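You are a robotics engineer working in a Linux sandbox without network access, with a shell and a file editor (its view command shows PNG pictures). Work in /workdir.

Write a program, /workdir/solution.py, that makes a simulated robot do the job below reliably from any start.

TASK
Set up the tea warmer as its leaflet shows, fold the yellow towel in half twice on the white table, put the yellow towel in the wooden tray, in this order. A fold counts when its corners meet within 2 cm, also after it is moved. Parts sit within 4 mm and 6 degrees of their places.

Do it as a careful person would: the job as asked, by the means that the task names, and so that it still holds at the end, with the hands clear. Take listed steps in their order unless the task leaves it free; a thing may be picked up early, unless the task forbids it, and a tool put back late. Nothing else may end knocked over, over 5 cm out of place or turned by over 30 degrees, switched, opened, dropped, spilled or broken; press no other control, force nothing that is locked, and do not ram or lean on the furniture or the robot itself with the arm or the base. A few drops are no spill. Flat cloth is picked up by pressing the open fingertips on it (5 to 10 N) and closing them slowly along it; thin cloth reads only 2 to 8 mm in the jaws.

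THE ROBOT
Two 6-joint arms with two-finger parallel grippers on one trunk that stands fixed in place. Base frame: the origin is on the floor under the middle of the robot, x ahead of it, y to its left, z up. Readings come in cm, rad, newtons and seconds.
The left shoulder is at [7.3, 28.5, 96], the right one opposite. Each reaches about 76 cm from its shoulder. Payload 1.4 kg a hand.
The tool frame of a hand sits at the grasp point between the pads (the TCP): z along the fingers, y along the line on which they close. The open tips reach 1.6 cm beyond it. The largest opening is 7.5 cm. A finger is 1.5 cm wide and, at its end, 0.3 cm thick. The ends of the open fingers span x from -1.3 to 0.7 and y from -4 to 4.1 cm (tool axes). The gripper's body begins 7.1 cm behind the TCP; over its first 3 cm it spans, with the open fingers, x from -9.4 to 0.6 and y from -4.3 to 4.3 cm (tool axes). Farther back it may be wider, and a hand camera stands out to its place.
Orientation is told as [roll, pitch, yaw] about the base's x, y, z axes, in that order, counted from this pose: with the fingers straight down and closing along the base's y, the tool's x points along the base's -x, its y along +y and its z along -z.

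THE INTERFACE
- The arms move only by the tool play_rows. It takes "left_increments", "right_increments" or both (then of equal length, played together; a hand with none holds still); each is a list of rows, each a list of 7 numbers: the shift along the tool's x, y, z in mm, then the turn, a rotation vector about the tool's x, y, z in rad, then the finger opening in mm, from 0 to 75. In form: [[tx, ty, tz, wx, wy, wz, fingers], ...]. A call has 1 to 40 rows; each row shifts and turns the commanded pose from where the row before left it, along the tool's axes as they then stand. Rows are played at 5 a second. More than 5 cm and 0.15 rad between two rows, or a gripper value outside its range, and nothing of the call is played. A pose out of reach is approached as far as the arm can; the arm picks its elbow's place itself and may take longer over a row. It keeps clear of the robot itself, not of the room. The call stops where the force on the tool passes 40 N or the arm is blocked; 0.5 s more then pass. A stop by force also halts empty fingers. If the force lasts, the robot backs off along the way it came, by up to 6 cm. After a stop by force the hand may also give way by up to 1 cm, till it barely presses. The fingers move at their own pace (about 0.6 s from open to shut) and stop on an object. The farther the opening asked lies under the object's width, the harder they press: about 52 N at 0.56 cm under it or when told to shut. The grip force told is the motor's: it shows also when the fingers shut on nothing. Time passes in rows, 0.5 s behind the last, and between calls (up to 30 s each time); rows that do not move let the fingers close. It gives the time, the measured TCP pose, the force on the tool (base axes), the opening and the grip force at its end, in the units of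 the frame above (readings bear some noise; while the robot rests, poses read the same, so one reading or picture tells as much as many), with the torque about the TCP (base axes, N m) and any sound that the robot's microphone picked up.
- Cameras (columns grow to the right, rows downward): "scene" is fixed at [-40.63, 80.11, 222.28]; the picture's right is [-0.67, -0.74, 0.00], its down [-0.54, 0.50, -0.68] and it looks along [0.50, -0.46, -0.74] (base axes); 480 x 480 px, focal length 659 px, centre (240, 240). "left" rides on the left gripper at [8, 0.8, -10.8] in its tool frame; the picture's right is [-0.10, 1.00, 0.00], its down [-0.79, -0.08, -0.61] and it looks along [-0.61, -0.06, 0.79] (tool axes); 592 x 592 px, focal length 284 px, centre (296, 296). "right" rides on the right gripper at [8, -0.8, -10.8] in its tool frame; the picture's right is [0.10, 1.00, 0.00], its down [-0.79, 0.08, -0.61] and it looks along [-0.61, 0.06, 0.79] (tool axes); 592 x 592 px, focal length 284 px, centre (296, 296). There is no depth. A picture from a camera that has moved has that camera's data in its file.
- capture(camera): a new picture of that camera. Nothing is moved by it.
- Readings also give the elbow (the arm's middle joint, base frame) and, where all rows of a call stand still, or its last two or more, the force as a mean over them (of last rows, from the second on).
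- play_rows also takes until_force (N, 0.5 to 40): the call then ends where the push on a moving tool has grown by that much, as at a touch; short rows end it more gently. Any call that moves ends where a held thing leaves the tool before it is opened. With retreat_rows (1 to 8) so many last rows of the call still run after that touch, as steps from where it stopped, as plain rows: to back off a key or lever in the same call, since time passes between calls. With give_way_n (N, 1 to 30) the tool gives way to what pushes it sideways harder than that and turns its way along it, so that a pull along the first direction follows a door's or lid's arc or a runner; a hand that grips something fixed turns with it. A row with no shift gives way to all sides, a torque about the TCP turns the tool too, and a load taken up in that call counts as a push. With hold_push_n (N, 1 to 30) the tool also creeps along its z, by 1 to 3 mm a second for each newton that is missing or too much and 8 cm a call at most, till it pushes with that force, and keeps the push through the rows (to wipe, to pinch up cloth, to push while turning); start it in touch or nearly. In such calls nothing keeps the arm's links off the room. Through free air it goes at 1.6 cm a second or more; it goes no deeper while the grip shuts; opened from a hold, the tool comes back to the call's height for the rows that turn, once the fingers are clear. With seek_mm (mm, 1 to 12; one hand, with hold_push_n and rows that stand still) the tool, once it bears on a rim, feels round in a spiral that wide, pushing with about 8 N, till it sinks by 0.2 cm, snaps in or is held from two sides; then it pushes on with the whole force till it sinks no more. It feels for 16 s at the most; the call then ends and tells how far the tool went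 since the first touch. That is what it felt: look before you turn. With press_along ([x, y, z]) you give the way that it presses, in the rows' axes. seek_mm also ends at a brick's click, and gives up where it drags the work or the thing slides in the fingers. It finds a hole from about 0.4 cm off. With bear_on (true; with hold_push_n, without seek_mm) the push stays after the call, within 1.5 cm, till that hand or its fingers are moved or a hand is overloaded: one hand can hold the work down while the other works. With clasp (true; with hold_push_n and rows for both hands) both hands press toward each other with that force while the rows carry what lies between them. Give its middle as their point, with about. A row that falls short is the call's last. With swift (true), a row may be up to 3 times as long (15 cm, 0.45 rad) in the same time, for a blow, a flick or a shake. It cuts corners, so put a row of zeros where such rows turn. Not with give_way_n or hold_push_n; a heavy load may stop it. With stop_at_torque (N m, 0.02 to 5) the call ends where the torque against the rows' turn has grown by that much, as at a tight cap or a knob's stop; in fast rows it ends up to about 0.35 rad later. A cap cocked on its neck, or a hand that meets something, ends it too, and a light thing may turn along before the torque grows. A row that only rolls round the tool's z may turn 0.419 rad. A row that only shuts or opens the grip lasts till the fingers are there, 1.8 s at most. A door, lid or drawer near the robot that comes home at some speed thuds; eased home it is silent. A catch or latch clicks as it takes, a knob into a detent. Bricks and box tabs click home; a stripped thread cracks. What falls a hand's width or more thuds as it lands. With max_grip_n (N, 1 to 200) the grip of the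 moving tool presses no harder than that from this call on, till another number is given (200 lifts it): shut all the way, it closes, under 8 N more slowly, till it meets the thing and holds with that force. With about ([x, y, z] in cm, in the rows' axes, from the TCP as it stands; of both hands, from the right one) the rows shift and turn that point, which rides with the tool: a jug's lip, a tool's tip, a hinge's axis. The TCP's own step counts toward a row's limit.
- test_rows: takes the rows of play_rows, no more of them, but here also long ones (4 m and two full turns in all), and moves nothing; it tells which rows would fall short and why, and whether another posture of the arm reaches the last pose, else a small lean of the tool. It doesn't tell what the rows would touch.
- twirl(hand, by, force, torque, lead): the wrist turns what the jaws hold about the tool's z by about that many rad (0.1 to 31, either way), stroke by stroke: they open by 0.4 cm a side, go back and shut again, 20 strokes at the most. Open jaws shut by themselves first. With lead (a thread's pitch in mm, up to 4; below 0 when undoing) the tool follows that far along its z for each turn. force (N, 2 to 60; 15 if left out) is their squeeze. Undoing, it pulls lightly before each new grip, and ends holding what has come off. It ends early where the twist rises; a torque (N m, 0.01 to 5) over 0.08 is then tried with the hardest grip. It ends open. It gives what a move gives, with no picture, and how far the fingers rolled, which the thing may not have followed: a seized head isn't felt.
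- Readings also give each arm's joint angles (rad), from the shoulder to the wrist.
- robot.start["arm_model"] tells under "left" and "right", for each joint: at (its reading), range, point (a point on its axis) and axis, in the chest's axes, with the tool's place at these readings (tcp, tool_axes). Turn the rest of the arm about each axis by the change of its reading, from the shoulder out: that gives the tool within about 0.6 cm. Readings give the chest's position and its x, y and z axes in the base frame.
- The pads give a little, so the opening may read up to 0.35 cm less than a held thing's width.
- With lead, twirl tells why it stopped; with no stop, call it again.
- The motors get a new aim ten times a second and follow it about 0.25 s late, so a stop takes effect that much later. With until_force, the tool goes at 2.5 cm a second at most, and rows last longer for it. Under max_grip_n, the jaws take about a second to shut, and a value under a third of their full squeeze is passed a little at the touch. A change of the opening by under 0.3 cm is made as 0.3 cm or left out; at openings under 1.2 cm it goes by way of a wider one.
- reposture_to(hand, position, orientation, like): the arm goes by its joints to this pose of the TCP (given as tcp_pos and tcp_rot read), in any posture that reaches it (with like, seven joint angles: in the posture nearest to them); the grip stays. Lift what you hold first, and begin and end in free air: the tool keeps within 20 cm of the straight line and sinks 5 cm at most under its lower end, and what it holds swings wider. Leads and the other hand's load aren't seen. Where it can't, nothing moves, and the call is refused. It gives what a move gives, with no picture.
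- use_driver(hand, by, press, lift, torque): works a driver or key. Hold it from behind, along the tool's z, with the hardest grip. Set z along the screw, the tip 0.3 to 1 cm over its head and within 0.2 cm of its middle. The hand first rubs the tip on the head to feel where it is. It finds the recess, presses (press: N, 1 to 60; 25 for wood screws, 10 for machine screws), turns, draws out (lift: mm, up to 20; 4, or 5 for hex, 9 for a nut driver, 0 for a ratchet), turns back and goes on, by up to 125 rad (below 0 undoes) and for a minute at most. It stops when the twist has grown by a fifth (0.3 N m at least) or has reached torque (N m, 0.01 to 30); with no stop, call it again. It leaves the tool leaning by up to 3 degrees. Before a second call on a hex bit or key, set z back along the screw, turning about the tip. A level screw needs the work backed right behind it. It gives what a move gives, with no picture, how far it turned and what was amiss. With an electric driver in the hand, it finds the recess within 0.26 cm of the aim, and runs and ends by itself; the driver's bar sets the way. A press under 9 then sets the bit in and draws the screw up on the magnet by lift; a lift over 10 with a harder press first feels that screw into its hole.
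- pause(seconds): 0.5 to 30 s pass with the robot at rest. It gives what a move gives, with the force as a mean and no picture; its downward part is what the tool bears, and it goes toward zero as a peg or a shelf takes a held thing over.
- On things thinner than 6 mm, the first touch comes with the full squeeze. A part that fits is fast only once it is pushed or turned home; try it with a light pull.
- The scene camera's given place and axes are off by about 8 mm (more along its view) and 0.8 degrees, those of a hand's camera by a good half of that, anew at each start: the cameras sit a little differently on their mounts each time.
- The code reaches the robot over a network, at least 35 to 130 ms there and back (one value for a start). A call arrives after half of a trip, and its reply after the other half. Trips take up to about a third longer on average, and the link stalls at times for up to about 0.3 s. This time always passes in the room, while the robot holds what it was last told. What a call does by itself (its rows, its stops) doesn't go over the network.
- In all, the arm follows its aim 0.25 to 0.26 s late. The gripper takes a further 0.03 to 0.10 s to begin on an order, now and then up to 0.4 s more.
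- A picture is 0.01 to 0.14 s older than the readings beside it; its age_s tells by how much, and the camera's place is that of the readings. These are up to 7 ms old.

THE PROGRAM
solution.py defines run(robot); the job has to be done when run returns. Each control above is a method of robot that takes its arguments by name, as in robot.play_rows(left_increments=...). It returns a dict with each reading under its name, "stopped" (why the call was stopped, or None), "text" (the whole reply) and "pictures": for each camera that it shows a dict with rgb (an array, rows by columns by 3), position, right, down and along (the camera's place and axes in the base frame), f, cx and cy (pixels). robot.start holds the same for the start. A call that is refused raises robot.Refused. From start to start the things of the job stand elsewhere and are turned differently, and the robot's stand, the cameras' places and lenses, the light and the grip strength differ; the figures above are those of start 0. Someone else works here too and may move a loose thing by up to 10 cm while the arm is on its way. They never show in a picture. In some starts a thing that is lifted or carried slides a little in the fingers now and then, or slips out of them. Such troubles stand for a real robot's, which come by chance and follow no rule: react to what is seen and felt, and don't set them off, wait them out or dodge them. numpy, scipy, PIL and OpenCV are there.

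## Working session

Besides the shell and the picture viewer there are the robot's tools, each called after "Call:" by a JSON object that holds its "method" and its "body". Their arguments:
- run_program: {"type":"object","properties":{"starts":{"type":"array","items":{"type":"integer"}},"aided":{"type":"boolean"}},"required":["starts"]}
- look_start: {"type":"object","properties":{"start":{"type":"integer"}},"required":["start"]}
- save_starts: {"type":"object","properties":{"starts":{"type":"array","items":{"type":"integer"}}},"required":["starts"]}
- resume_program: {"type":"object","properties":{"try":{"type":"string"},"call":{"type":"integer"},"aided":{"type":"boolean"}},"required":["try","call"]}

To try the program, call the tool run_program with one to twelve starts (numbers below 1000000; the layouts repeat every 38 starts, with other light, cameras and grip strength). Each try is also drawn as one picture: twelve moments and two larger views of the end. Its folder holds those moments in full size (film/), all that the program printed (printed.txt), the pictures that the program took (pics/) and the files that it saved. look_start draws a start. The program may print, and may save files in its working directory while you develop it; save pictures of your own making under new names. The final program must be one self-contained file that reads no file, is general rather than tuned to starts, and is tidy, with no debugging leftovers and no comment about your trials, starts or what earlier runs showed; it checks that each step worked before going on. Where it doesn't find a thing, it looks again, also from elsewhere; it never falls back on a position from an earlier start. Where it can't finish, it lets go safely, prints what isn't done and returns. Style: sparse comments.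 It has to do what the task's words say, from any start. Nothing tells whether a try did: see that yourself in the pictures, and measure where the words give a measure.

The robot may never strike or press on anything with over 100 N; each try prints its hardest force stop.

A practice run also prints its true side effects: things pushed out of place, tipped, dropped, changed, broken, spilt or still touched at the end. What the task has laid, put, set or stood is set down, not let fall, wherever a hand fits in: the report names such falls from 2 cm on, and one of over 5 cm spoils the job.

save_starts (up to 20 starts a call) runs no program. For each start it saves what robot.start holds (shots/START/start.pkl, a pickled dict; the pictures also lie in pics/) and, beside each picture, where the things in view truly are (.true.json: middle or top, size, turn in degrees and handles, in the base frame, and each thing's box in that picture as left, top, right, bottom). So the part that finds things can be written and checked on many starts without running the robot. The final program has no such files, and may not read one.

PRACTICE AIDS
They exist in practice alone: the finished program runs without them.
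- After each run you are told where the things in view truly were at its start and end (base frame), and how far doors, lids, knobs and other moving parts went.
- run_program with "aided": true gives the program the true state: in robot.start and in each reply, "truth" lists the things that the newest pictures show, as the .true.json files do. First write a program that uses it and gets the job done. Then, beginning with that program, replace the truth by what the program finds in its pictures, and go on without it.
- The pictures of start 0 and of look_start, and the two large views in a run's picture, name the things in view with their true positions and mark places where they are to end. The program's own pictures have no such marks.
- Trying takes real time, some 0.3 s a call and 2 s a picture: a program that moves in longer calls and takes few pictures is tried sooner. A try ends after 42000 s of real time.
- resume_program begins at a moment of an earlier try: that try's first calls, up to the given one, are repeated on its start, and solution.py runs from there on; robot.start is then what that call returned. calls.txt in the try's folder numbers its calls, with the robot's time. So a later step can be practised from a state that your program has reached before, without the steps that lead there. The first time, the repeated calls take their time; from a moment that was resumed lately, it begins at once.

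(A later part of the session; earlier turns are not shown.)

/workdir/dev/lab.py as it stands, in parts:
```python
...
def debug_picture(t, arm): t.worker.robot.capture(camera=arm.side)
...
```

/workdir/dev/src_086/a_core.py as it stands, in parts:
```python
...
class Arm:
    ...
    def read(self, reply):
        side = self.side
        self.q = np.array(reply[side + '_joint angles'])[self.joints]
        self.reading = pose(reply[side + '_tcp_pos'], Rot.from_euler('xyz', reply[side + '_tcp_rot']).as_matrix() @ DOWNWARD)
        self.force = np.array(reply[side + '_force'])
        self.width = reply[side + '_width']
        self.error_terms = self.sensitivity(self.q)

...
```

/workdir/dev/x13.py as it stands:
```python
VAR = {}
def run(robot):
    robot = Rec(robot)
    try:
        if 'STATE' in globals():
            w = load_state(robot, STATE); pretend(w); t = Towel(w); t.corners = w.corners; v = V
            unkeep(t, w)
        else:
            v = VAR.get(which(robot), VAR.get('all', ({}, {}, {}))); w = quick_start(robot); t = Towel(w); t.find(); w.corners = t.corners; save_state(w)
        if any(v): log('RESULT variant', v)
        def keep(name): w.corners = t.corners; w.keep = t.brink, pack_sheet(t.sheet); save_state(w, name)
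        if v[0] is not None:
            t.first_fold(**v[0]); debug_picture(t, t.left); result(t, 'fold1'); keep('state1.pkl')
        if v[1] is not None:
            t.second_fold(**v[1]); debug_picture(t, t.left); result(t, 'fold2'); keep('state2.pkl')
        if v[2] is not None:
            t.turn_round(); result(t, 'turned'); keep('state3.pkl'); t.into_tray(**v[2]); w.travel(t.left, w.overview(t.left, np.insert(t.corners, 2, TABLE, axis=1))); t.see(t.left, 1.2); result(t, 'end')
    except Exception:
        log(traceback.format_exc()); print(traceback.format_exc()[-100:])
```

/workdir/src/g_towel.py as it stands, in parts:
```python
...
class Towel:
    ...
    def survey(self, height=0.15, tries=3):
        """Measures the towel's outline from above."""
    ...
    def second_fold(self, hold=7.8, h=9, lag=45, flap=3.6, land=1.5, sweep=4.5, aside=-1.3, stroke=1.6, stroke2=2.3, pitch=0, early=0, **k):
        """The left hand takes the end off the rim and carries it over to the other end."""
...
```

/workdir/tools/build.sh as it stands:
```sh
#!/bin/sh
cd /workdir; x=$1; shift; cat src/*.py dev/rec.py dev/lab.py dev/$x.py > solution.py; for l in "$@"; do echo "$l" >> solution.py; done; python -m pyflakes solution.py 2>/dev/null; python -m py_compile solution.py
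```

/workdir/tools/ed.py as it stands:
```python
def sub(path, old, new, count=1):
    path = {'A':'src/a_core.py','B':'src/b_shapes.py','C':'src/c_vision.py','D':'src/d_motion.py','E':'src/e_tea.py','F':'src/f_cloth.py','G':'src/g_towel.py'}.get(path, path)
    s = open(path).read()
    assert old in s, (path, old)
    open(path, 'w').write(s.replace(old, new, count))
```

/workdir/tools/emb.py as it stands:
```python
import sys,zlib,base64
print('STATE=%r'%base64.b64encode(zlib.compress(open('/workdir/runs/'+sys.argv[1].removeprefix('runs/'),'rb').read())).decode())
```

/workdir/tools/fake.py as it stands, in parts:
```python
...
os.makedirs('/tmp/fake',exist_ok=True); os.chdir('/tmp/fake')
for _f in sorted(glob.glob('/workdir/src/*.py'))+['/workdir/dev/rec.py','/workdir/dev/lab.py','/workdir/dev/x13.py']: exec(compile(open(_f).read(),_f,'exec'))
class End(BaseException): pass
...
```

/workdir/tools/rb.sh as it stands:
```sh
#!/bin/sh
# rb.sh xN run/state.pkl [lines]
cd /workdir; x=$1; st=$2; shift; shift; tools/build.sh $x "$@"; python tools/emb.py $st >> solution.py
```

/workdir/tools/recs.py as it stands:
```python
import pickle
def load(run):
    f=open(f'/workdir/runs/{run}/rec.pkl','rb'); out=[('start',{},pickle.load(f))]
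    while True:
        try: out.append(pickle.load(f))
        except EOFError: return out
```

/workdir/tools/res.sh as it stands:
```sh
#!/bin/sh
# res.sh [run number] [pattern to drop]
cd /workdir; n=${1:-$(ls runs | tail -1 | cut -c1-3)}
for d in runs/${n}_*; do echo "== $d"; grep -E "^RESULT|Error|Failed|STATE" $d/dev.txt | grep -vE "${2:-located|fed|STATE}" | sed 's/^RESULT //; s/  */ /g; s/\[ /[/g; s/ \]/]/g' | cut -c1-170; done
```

Call:
{"method": "resume_program", "body": {"try": "086_start8", "call": 92, "aided": true}}

```text
start 8: the program ran to its end; ended at 193 s after 30 calls; force stops 0; side effects: none; picture: runs/088_start8/film.png
truly, at the start (base frame, cm): green tea warmer middle [59.0, -29.5, 76.5], turned -45.0 degrees; tealight middle [46.9, -35.2, 74.8], turned -94.0 degrees; cross grate middle [44.0, -43.0, 74.6], turned -45.0 degrees; green teapot middle [59.1, -52.1, 78.4], turned -179.0 degrees; ginger piece middle [39.8, -36.9, 74.8], turned -99.0 degrees; steel infuser middle [58.0, -40.5, 77.0], turned -90.0 degrees; blooming tea ball middle [40.7, -27.6, 76.0], turned -101.0 degrees; green teapot lid middle [41.6, -58.0, 75.9], turned -88.0 degrees; yellow towel middle [56.5, -2.1, 74.1], its own corners [[40.4, 16.2, 74.2], [41.6, -20.0, 74.3], [71.7, -19.9, 74.1], [70.5, 16.4, 74.1]], 100% lying open; white table top [61.5, -13.0, 74.0], turned -90.0 degrees; towel tray top [57.9, 28.1, 74.5], turned 2.0 degrees; little dish middle [40.7, -27.6, 74.6], turned -101.0 degrees; wooden tray middle [57.9, 28.1, 75.2], turned 2.0 degrees
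truly, at the end (base frame, cm): green tea warmer middle [59.0, -29.5, 76.5], turned -45.0 degrees; tealight middle [46.9, -35.2, 74.8], turned -94.0 degrees; cross grate middle [44.0, -43.0, 74.6], turned -45.0 degrees; green teapot middle [59.1, -52.1, 78.4], turned -179.0 degrees; ginger piece middle [39.8, -36.9, 74.8], turned -99.0 degrees; steel infuser middle [58.0, -40.5, 77.0], turned -90.0 degrees; blooming tea ball middle [40.7, -27.6, 76.0], turned -101.0 degrees; green teapot lid middle [41.6, -58.0, 75.9], turned -88.0 degrees; yellow towel middle [49.5, -4.8, 74.6], its own corners [[56.6, -13.3, 74.9], [56.5, -13.1, 74.1], [56.8, -13.6, 74.2], [56.6, -13.1, 74.5]], 27% lying open; white table top [61.5, -13.0, 74.0], turned -90.0 degrees; little dish middle [40.7, -27.6, 74.6], turned -101.0 degrees; teapot leaflet middle [78.9, -43.0, 85.4], turned -90.0 degrees; wooden tray middle [57.9, 28.2, 75.2], turned 2.0 degrees
```

```bash
cd /workdir && tools/rb.sh x13 runs/086_start8/state1.pkl "V=(None,dict(hold=9.0),None)"
```

```text
(no output)
```

Call:
{"method": "resume_program", "body": {"try": "086_start8", "call": 92, "aided": true}}

```text
start 8: the program ran to its end; ended at 195 s after 31 calls; force stops 0; side effects: none; picture: runs/089_start8/film.png
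truly, at the start (base frame, cm): green tea warmer middle [59.0, -29.5, 76.5], turned -45.0 degrees; tealight middle [46.9, -35.2, 74.8], turned -94.0 degrees; cross grate middle [44.0, -43.0, 74.6], turned -45.0 degrees; green teapot middle [59.1, -52.1, 78.4], turned -179.0 degrees; ginger piece middle [39.8, -36.9, 74.8], turned -99.0 degrees; steel infuser middle [58.0, -40.5, 77.0], turned -90.0 degrees; blooming tea ball middle [40.7, -27.6, 76.0], turned -101.0 degrees; green teapot lid middle [41.6, -58.0, 75.9], turned -88.0 degrees; yellow towel middle [56.5, -2.1, 74.1], its own corners [[40.4, 16.2, 74.2], [41.6, -20.0, 74.3], [71.7, -19.9, 74.1], [70.5, 16.4, 74.1]], 100% lying open; white table top [61.5, -13.0, 74.0], turned -90.0 degrees; towel tray top [57.9, 28.1, 74.5], turned 2.0 degrees; little dish middle [40.7, -27.6, 74.6], turned -101.0 degrees; wooden tray middle [57.9, 28.1, 75.2], turned 2.0 degrees
truly, at the end (base frame, cm): green tea warmer middle [59.0, -29.5, 76.5], turned -45.0 degrees; tealight middle [46.9, -35.2, 74.8], turned -94.0 degrees; cross grate middle [44.0, -43.0, 74.6], turned -45.0 degrees; green teapot middle [59.1, -52.1, 78.4], turned -179.0 degrees; ginger piece middle [39.8, -36.9, 74.8], turned -99.0 degrees; steel infuser middle [58.0, -40.5, 77.0], turned -90.0 degrees; blooming tea ball middle [40.7, -27.6, 76.0], turned -101.0 degrees; green teapot lid middle [41.6, -58.0, 75.9], turned -88.0 degrees; yellow towel middle [49.4, -4.9, 74.5], its own corners [[56.9, -13.2, 74.9], [56.5, -13.2, 74.1], [56.7, -13.7, 74.2], [56.8, -12.9, 74.5]], 27% lying open; white table top [61.5, -13.0, 74.0], turned -90.0 degrees; little dish middle [40.7, -27.6, 74.6], turned -101.0 degrees; teapot leaflet middle [78.9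, -43.0, 85.4], turned -90.0 degrees; wooden tray middle [57.9, 28.2, 75.2], turned 2.0 degrees
```

```bash
cd /workdir && for n in 087 088 089; do tools/res.sh $n 'STATE|start tip|in tip|far corner|stroked'; done; python tools/pm.py 7 260 150,0,592,330 087:-9,-7,-6,-4,-3,-2,-1 088:-9,-7,-6,-4,-3,-2,-1 089:-9,-7,-6,-4,-3,-2,-1
```

```text
== runs/087_start8
variant (None, {'lag': 28}, None)
jut 96 [1.83 2.02 2.15 2.2 2.25] true [6.96 7.06] [1.54 0.33] [2. 3.7] cam 13.0 10.1
 103 shut tip [-0.11 2.88] c0 [1.6 3.6] c3 [0. 4.5] 0.26 28.2
overhang 3.6 4.16 [1.75 -0.4] 1 0.76 back 4.9
landed [-0.1 -0.2 1.7] [6.3 -4. 6.4 -3.7 6.7 -4.1 6.4 -3.8]
released # 116 0-3 [-0.1 -0.2 0.4] 1-2 [-0.3 0.4] flap [-0.2 0.] max 0.9 top 3.3
fold2 # 121 0-3 [-0.1 -0.3 0.4] 1-2 [-0.3 0.4] flap [-0.2 0.05] max 0.9 top 3.3
== runs/088_start8
variant (None, {'pitch': 20}, None)
jut 96 [1.8 2.05 2.15 2.17 2.1] true [6.96 7.06] [1.48 0.27] [2. 3.7] cam 13.0 10.2
 104 shut tip [-0.24 2.84] c0 [1.8 3.3] c3 [0.3 4.4] 0.26 28.2
overhang 3.6 4.27 [-1.1 -0.55] 2 0.75 back 7.1
landed [-0. -0.2 1.7] [6.6 -4.1 6.6 -3.9 6.9 -4.4 6.7 -4.]
released # 117 0-3 [-0.1 -0.1 0.4] 1-2 [-0.3 0.5] flap [-0.1 0.1] max 0.8 top 3.1
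fold2 # 122 0-3 [0. -0.2 0.4] 1-2 [-0.3 0.5] flap [-0.05 0.15] max 0.8 top 3.1
== runs/089_start8
variant (None, {'hold': 9.0}, None)
jut 96 [3.65 1.85 2.08 2.17 2.1] true [8.08 8.18] [1.48 0.28] [2. 3.7] cam 12.9 10.4
 105 shut tip [-0.06 2.97] c0 [1.8 3.4] c3 [0.1 4.5] 0.29 28.2
overhang 3.6 4.4 [-1.35 -0.65] 8 0.68 back 7.0
landed [0.1 -0.3 1.8] [7.8 -3.9 7.5 -3.9 7.7 -4.4 7.8 -3.6]
released # 118 0-3 [0. -0.3 0.4] 1-2 [-0.2 0.5] flap [0.2 0.4] max 0.9 top 4.2
fold2 # 123 0-3 [0.1 -0.3 0.4] 1-2 [-0.2 0.5] flap [0.25 0.4] max 0.9 top 3.4
```

View /workdir/view/m.png

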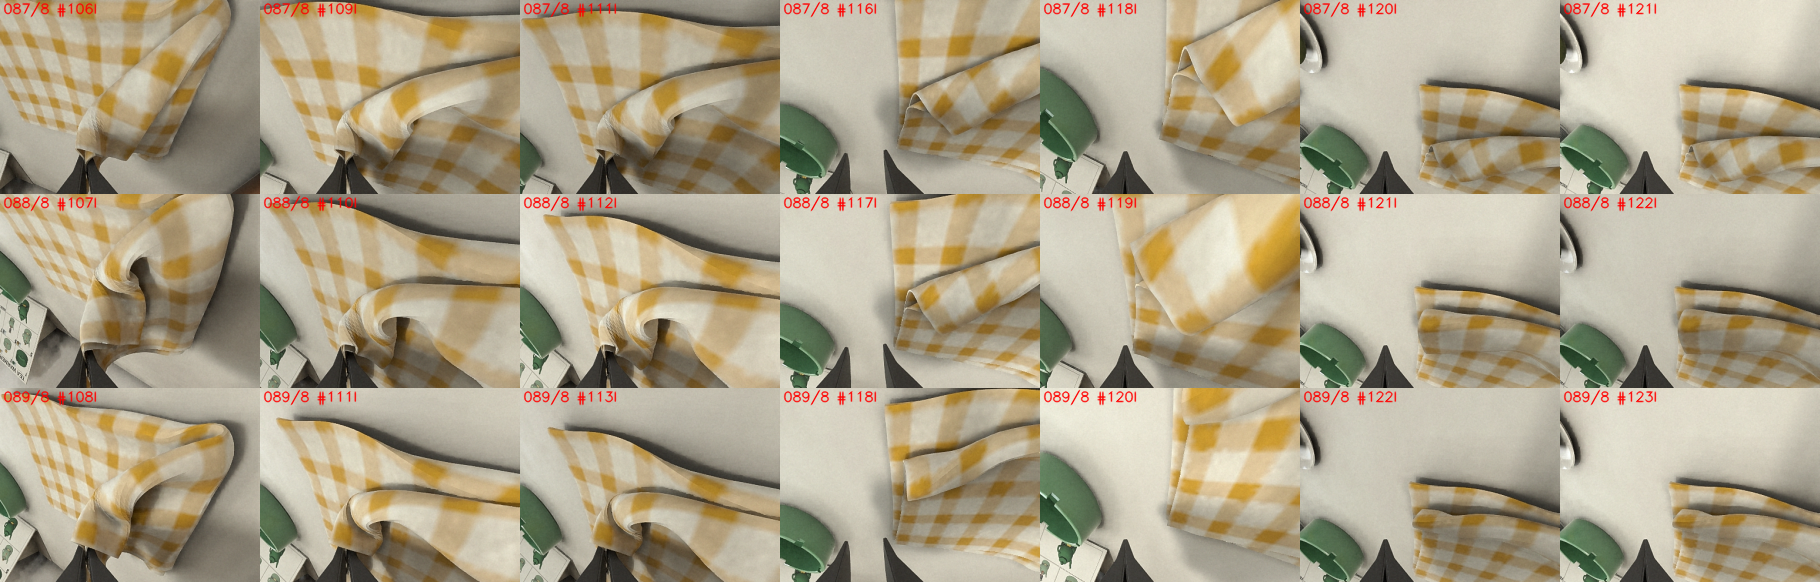

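```bash
cd /workdir && python - <<'E'
exec(open('tools/ed.py').read())
sub('dev/x13.py',"t.second_fold(**v[1]); debug_picture(t, t.left);","t.second_fold(**v[1]); t.survey(0.8, 1) if v[2] is None else debug_picture(t, t.left);")
E
tools/rb.sh x13 runs/086_start8/state1.pkl "V=(None,dict(hold=10.2),None)"
```

```text
(no output)
```

Call:
{"method": "resume_program", "body": {"try": "086_start8", "call": 92, "aided": true}}

```text
start 8: the program ran to its end; ended at 195 s after 30 calls; force stops 0; side effects: none; picture: runs/090_start8/film.png
truly, at the start (base frame, cm): green tea warmer middle [59.0, -29.5, 76.5], turned -45.0 degrees; tealight middle [46.9, -35.2, 74.8], turned -94.0 degrees; cross grate middle [44.0, -43.0, 74.6], turned -45.0 degrees; green teapot middle [59.1, -52.1, 78.4], turned -179.0 degrees; ginger piece middle [39.8, -36.9, 74.8], turned -99.0 degrees; steel infuser middle [58.0, -40.5, 77.0], turned -90.0 degrees; blooming tea ball middle [40.7, -27.6, 76.0], turned -101.0 degrees; green teapot lid middle [41.6, -58.0, 75.9], turned -88.0 degrees; yellow towel middle [56.5, -2.1, 74.1], its own corners [[40.4, 16.2, 74.2], [41.6, -20.0, 74.3], [71.7, -19.9, 74.1], [70.5, 16.4, 74.1]], 100% lying open; white table top [61.5, -13.0, 74.0], turned -90.0 degrees; towel tray top [57.9, 28.1, 74.5], turned 2.0 degrees; little dish middle [40.7, -27.6, 74.6], turned -101.0 degrees; wooden tray middle [57.9, 28.1, 75.2], turned 2.0 degrees
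truly, at the end (base frame, cm): green tea warmer middle [59.0, -29.5, 76.5], turned -45.0 degrees; tealight middle [46.9, -35.2, 74.8], turned -94.0 degrees; cross grate middle [44.0, -43.0, 74.6], turned -45.0 degrees; green teapot middle [59.1, -52.1, 78.4], turned -179.0 degrees; ginger piece middle [39.8, -36.9, 74.8], turned -99.0 degrees; steel infuser middle [58.0, -40.5, 77.0], turned -90.0 degrees; blooming tea ball middle [40.7, -27.6, 76.0], turned -101.0 degrees; green teapot lid middle [41.6, -58.0, 75.9], turned -88.0 degrees; yellow towel middle [49.3, -4.9, 74.5], its own corners [[56.5, -13.1, 75.0], [56.4, -13.3, 74.1], [56.7, -13.8, 74.2], [56.6, -12.9, 74.6]], 27% lying open; white table top [61.5, -13.0, 74.0], turned -90.0 degrees; little dish middle [40.7, -27.6, 74.6], turned -101.0 degrees; wooden tray middle [57.9, 28.2, 75.2], turned 2.0 degrees
```

```bash
cd /workdir && tools/rb.sh x13 runs/086_start8/state1.pkl "V=(None,dict(hold=9.0,h=7),None)"
```

```text
(no output)
```

Call:
{"method": "resume_program", "body": {"try": "086_start8", "call": 92, "aided": true}}

```text
start 8: the program ran to its end; ended at 195 s after 30 calls; force stops 0; side effects: none; picture: runs/091_start8/film.png
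truly, at the start (base frame, cm): green tea warmer middle [59.0, -29.5, 76.5], turned -45.0 degrees; tealight middle [46.9, -35.2, 74.8], turned -94.0 degrees; cross grate middle [44.0, -43.0, 74.6], turned -45.0 degrees; green teapot middle [59.1, -52.1, 78.4], turned -179.0 degrees; ginger piece middle [39.8, -36.9, 74.8], turned -99.0 degrees; steel infuser middle [58.0, -40.5, 77.0], turned -90.0 degrees; blooming tea ball middle [40.7, -27.6, 76.0], turned -101.0 degrees; green teapot lid middle [41.6, -58.0, 75.9], turned -88.0 degrees; yellow towel middle [56.5, -2.1, 74.1], its own corners [[40.4, 16.2, 74.2], [41.6, -20.0, 74.3], [71.7, -19.9, 74.1], [70.5, 16.4, 74.1]], 100% lying open; white table top [61.5, -13.0, 74.0], turned -90.0 degrees; towel tray top [57.9, 28.1, 74.5], turned 2.0 degrees; little dish middle [40.7, -27.6, 74.6], turned -101.0 degrees; wooden tray middle [57.9, 28.1, 75.2], turned 2.0 degrees
truly, at the end (base frame, cm): green tea warmer middle [59.0, -29.5, 76.5], turned -45.0 degrees; tealight middle [46.9, -35.2, 74.8], turned -94.0 degrees; cross grate middle [44.0, -43.0, 74.6], turned -45.0 degrees; green teapot middle [59.1, -52.1, 78.4], turned -179.0 degrees; ginger piece middle [39.8, -36.9, 74.8], turned -99.0 degrees; steel infuser middle [58.0, -40.5, 77.0], turned -90.0 degrees; blooming tea ball middle [40.7, -27.6, 76.0], turned -101.0 degrees; green teapot lid middle [41.6, -58.0, 75.9], turned -88.0 degrees; yellow towel middle [49.4, -5.2, 74.5], its own corners [[56.5, -13.8, 74.9], [56.6, -13.4, 74.1], [56.9, -13.9, 74.2], [56.6, -13.7, 74.5]], 27% lying open; white table top [61.5, -13.0, 74.0], turned -90.0 degrees; little dish middle [40.7, -27.6, 74.6], turned -101.0 degrees; wooden tray middle [57.9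, 28.1, 75.2], turned 2.0 degrees
```

```bash
cd /workdir && for n in 090 091; do tools/res.sh $n 'STATE|start tip|in tip|far corner|stroked'; done; python tools/pm.py 7 260 150,0,592,330 090:-10,-8,-6,-4,-3,-2,-1 091:-10,-8,-6,-4,-3,-2,-1
```

```text
== runs/090_start8
variant (None, {'hold': 10.2}, None)
jut 96 [4. 1.83 2. 2.2 2.08] true [9.36 9.46] [1.48 0.28] [2. 3.7] cam 12.9 10.5
 103 shut tip [-0. 3.03] c0 [1.5 3.3] c3 [-0. 4.2] 0.29 28.2
overhang 3.6 4.59 [0.05 -0.8] -4 0.6 back 7.0
landed [0.3 -0.3 1.7] [8.6 -3.9 8.5 -4.1 8.8 -4.6 8.7 -3.7]
released # 116 0-3 [-0.1 -0.2 0.4] 1-2 [-0.3 0.5] flap [-0. 0.55] max 1.1 top 2.7
fold2 # 122 0-3 [-0.1 -0.2 0.4] 1-2 [-0.3 0.5] flap [-0. 0.55] max 1.1 top 2.7
== runs/091_start8
variant (None, {'hold': 9.0, 'h': 7}, None)
jut 96 [3.58 1.92 2.15 2.28 2.15] true [8.16 8.26] [1.62 0.42] [2. 3.7] cam 13.3 10.3
 103 shut tip [0.06 2.9] c0 [1.5 3.7] c3 [0.1 4.3] 0.26 28.1
overhang 3.6 4.24 [1.5 -0.45] 0 0.75 back 7.0
landed [0.2 -0.3 1.9] [7.4 -4.1 7.5 -3.7 7.8 -4.2 7.5 -4.]
released # 116 0-3 [-0.1 -0.1 0.4] 1-2 [-0.3 0.5] flap [-0.2 -0.1] max 0.9 top 3.3
fold2 # 122 0-3 [-0.1 -0.1 0.4] 1-2 [-0.3 0.5] flap [-0.2 -0.1] max 0.9 top 3.3
```

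View /workdir/view/m.png

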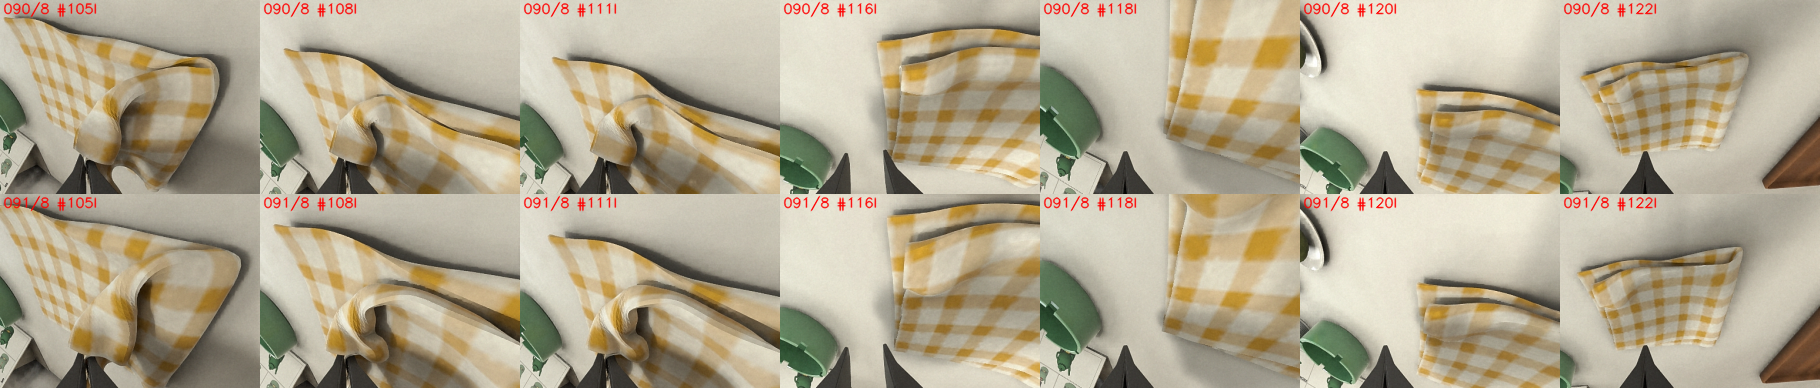

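```bash
cd /workdir; for d in runs/086_* runs/017_*; do echo $d $(stat -c %y $d/solution.py | cut -c12-19) $(stat -c %y $d/dev.txt | cut -c12-19) $(grep -oE " [0-9.]+s$" $d/dev.txt | tr -d s | awk '{s+=$1} END {print s}') $(wc -l < $d/calls.txt); done; tail -3 runs/017_start8/dev.txt; cat runs/017_start8/printed.txt | tail -3
```

```text
runs/086_start12 00:38:42 00:52:41 929.8 174
runs/086_start14 00:38:42 00:54:10 1018.2 195
runs/086_start21 00:38:42 00:53:27 984.7 193
runs/086_start23 00:38:42 00:54:51 1076.8 222
runs/086_start3 00:38:42 00:51:33 883 168
runs/086_start8 00:38:42 00:52:55 956.2 183
runs/017_start12 22:39:38 22:47:05 388.1 256
runs/017_start21 22:39:38 22:44:08 220.2 200
runs/017_start28 22:39:38 22:45:53 311.4 230
runs/017_start34 22:39:39 22:44:35 243.8 196
runs/017_start5 22:39:37 22:45:08 284.5 218
runs/017_start8 22:39:38 22:45:07 285.8 219
  #219 t250 r n11 [ 26.84 -40.48  99.07] [-1. -8.  3.] F [0.2, -0.6, -0.7] w 2.88 0.1    2.1s
   travel right [ 27. -40.  99.] 0 height 99.0 miss [ 0.13  0.19 -0.24]
STATE state.pkl call 219
```

```bash
cd /workdir && for d in runs/08[2-6]_*; do echo ${d#runs/} $(grep -E "RESULT located" $d/dev.txt | awk '{print $NF}' | tr '\n' ' ') '| m' $(grep -E "^   match" $d/dev.txt | awk '{print $NF}' | sort -n | head -3| tr '\n' ' '); done; grep -h "   strip" runs/08[2-6]_*/dev.txt | cut -c1-140; grep -h "RESULT turning" runs/08[0-6]_*/dev.txt
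```

```text
082_start15 0.96 0.92 0.94 0.97 0.96 | m 0.97 0.97 0.97
082_start16 0.95 0.89 0.93 0.91 0.77 | m 0.96 0.97 0.98
082_start21 0.98 0.91 0.96 0.95 0.94 | m 0.98 0.98 0.98
082_start34 0.96 0.91 0.83 0.97 0.97 0.95 | m 0.93 0.96 0.97
083_start16 | m
084_start16 0.95 0.91 0.9 0.94 0.86 0.89 0.86 0.86 0.87 0.87 0.87 0.9 0.91 0.88 0.88 0.89 0.87 0.87 0.9 0.82 0.8 0.82 0.81 0.89 0.81 0.81 0.9 0.81 0.81 0.81 0.82 0.82 0.81 0.92 | m 0.5 0.51 0.51
084_start34 0.97 0.92 0.84 0.87 0.9 0.77 0.82 0.83 0.9 0.83 0.92 0.81 0.91 0.89 0.81 0.86 0.87 0.86 0.86 0.79 0.77 0.86 0.8 0.8 0.8 0.84 0.79 0.78 0.89 0.87 0.87 0.85 0.81 | m 0.44 0.44 0.52
085_start16 0.96 0.94 0.95 | m 0.97 0.97 0.98
085_start19 0.96 0.92 0.93 | m 0.97 0.98 0.98
085_start21 0.96 0.9 0.9 0.94 | m 0.98 0.98 0.98
085_start34 0.97 0.93 0.83 | m 0.93 0.97 0.97
086_start12 0.96 0.91 0.94 0.97 0.96 | m 0.98 0.98 0.98
086_start14 0.95 0.91 0.92 0.93 0.92 0.91 | m 0.95 0.96 0.96
086_start21 0.96 0.9 0.93 0.93 0.93 | m 0.98 0.98 0.98
086_start23 0.96 0.92 0.91 0.92 0.94 0.94 | m 0.94 0.96 0.96
086_start3 0.97 0.9 0.91 0.98 0.97 | m 0.97 0.97 0.97
086_start8 0.97 0.92 0.92 0.94 0.94 0.94 | m 0.97 0.97 0.97
   strip [31.  29.5 28.5 -4.3 43.8 -5.4 46.3 28.9] [44.8 30.6 43.5 -4.1 43.5 -4.5 45.1 29.9]
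   strip [ 34.8  14.7  36.3 -19.8  51.3 -19.2  49.8  14.7] [ 50.7  16.3  50.8 -18.5  51.  -17.5  47.9  17. ]
   strip [ 35.8  13.2  16.5 -12.4  31.8 -23.9  59.7  13.3] [ 24.6  -2.7  38.9 -14.8  39.  -15.4  27.3  -0.4]
   strip [41.3 34.3 40.2  0.2 55.5 -0.3 56.6 34.5] [55.3 36.1 54.6  1.8 55.2  1.3 55.3 34.7]
   strip [ 36.2  14.5  36.5 -19.8  51.7 -19.7  51.3  14.5] [ 50.2  16.6  50.6 -17.8  51.2 -18.4  50.3  15.9]
   strip [ 31.1  23.2  31.9 -10.4  47.1 -10.   46.3  23.9] [45.1 25.9 46.5 -8.2 46.7 -9.  45.3 25.5]
   strip [ 17.2  13.3  24.3 -17.2  44.5 -12.5  38.6  13.1] [ 25.7   1.3  38.5 -13.6  38.7 -14.1  28.2   2.2]
   strip [41.6 34.3 41.4  1.2 56.7  1.1 57.  34.5] [55.5 37.  55.9  2.6 56.   2.  55.6 36.5]
   strip [ 30.8  23.1  30.6 -11.1  45.8 -11.2  46.   23.2] [ 45.2  24.9  45.1  -9.4  45.2 -10.2  45.6  22.9]
   strip [ 41.4  14.2  40.9 -19.9  55.8 -20.2  56.3  14.3] [ 55.2  16.   55.4 -18.4  55.5 -18.9  55.3  15.2]
   strip [ 28.8  13.1  31.8 -21.2  47.6 -19.9  44.8  13. ] [ 41.3  16.8  46.  -17.4  46.1 -18.7  43.   16.1]
   strip [ 31.3  14.1  30.8 -20.2  46.1 -20.5  46.6  14. ] [ 45.6  15.8  45.4 -18.5  45.6 -19.2  45.6  14.6]
   strip [37.3 34.8 35.8 -1.3 51.1 -1.9 52.6 34.6] [51.7 34.7 49.4  0.2 50.3  0.  51.5 33.4]
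   strip [ 42.2  18.3  42.5 -16.1  57.6 -15.9  57.3  19. ] [ 56.2  20.4  56.7 -14.4  56.9 -14.8  56.3  19.2]
RESULT turning left [36.61  4.9 ] [29.9 14.4 28.4 -3.8 42.8 -4.4 45.3 13.4]
RESULT turning right [42.88 -3.9 ] [ 34.8  11.9  36.1 -20.3  51.  -19.7  49.6  12.5]
RESULT turning right [29.57 -5.11] [ 20.5   6.1  24.  -18.4  38.6 -16.3  35.1   8.2]
RESULT turning left [48.2  16.05] [41.1 32.4 40.7 -0.1 55.3 -0.3 55.7 32.2]
RESULT turning left [38.48 -0.78] [31.   8.  30.3 -9.6 45.9 -9.7 46.8  8.2]
RESULT turning right [48.2  -9.42] [ 41.2  -0.5  40.8 -18.5  55.1 -18.1  55.7  -0.6]
RESULT turning right [ 38.85 -10.94] [ 30.   -2.9  32.9 -20.8  46.3 -18.8  46.3  -1.2]
RESULT turning right [38.12 -9.94] [ 30.9  -1.1  30.7 -19.   44.9 -18.7  45.9  -1. ]
RESULT turning left [43.39 10.05] [36.3 19.2 35.6  1.1 50.3  1.2 51.3 18.8]
RESULT turning right [49.21 -5.04] [ 42.    3.6  42.  -14.4  56.5 -13.6  56.3   4.2]
```

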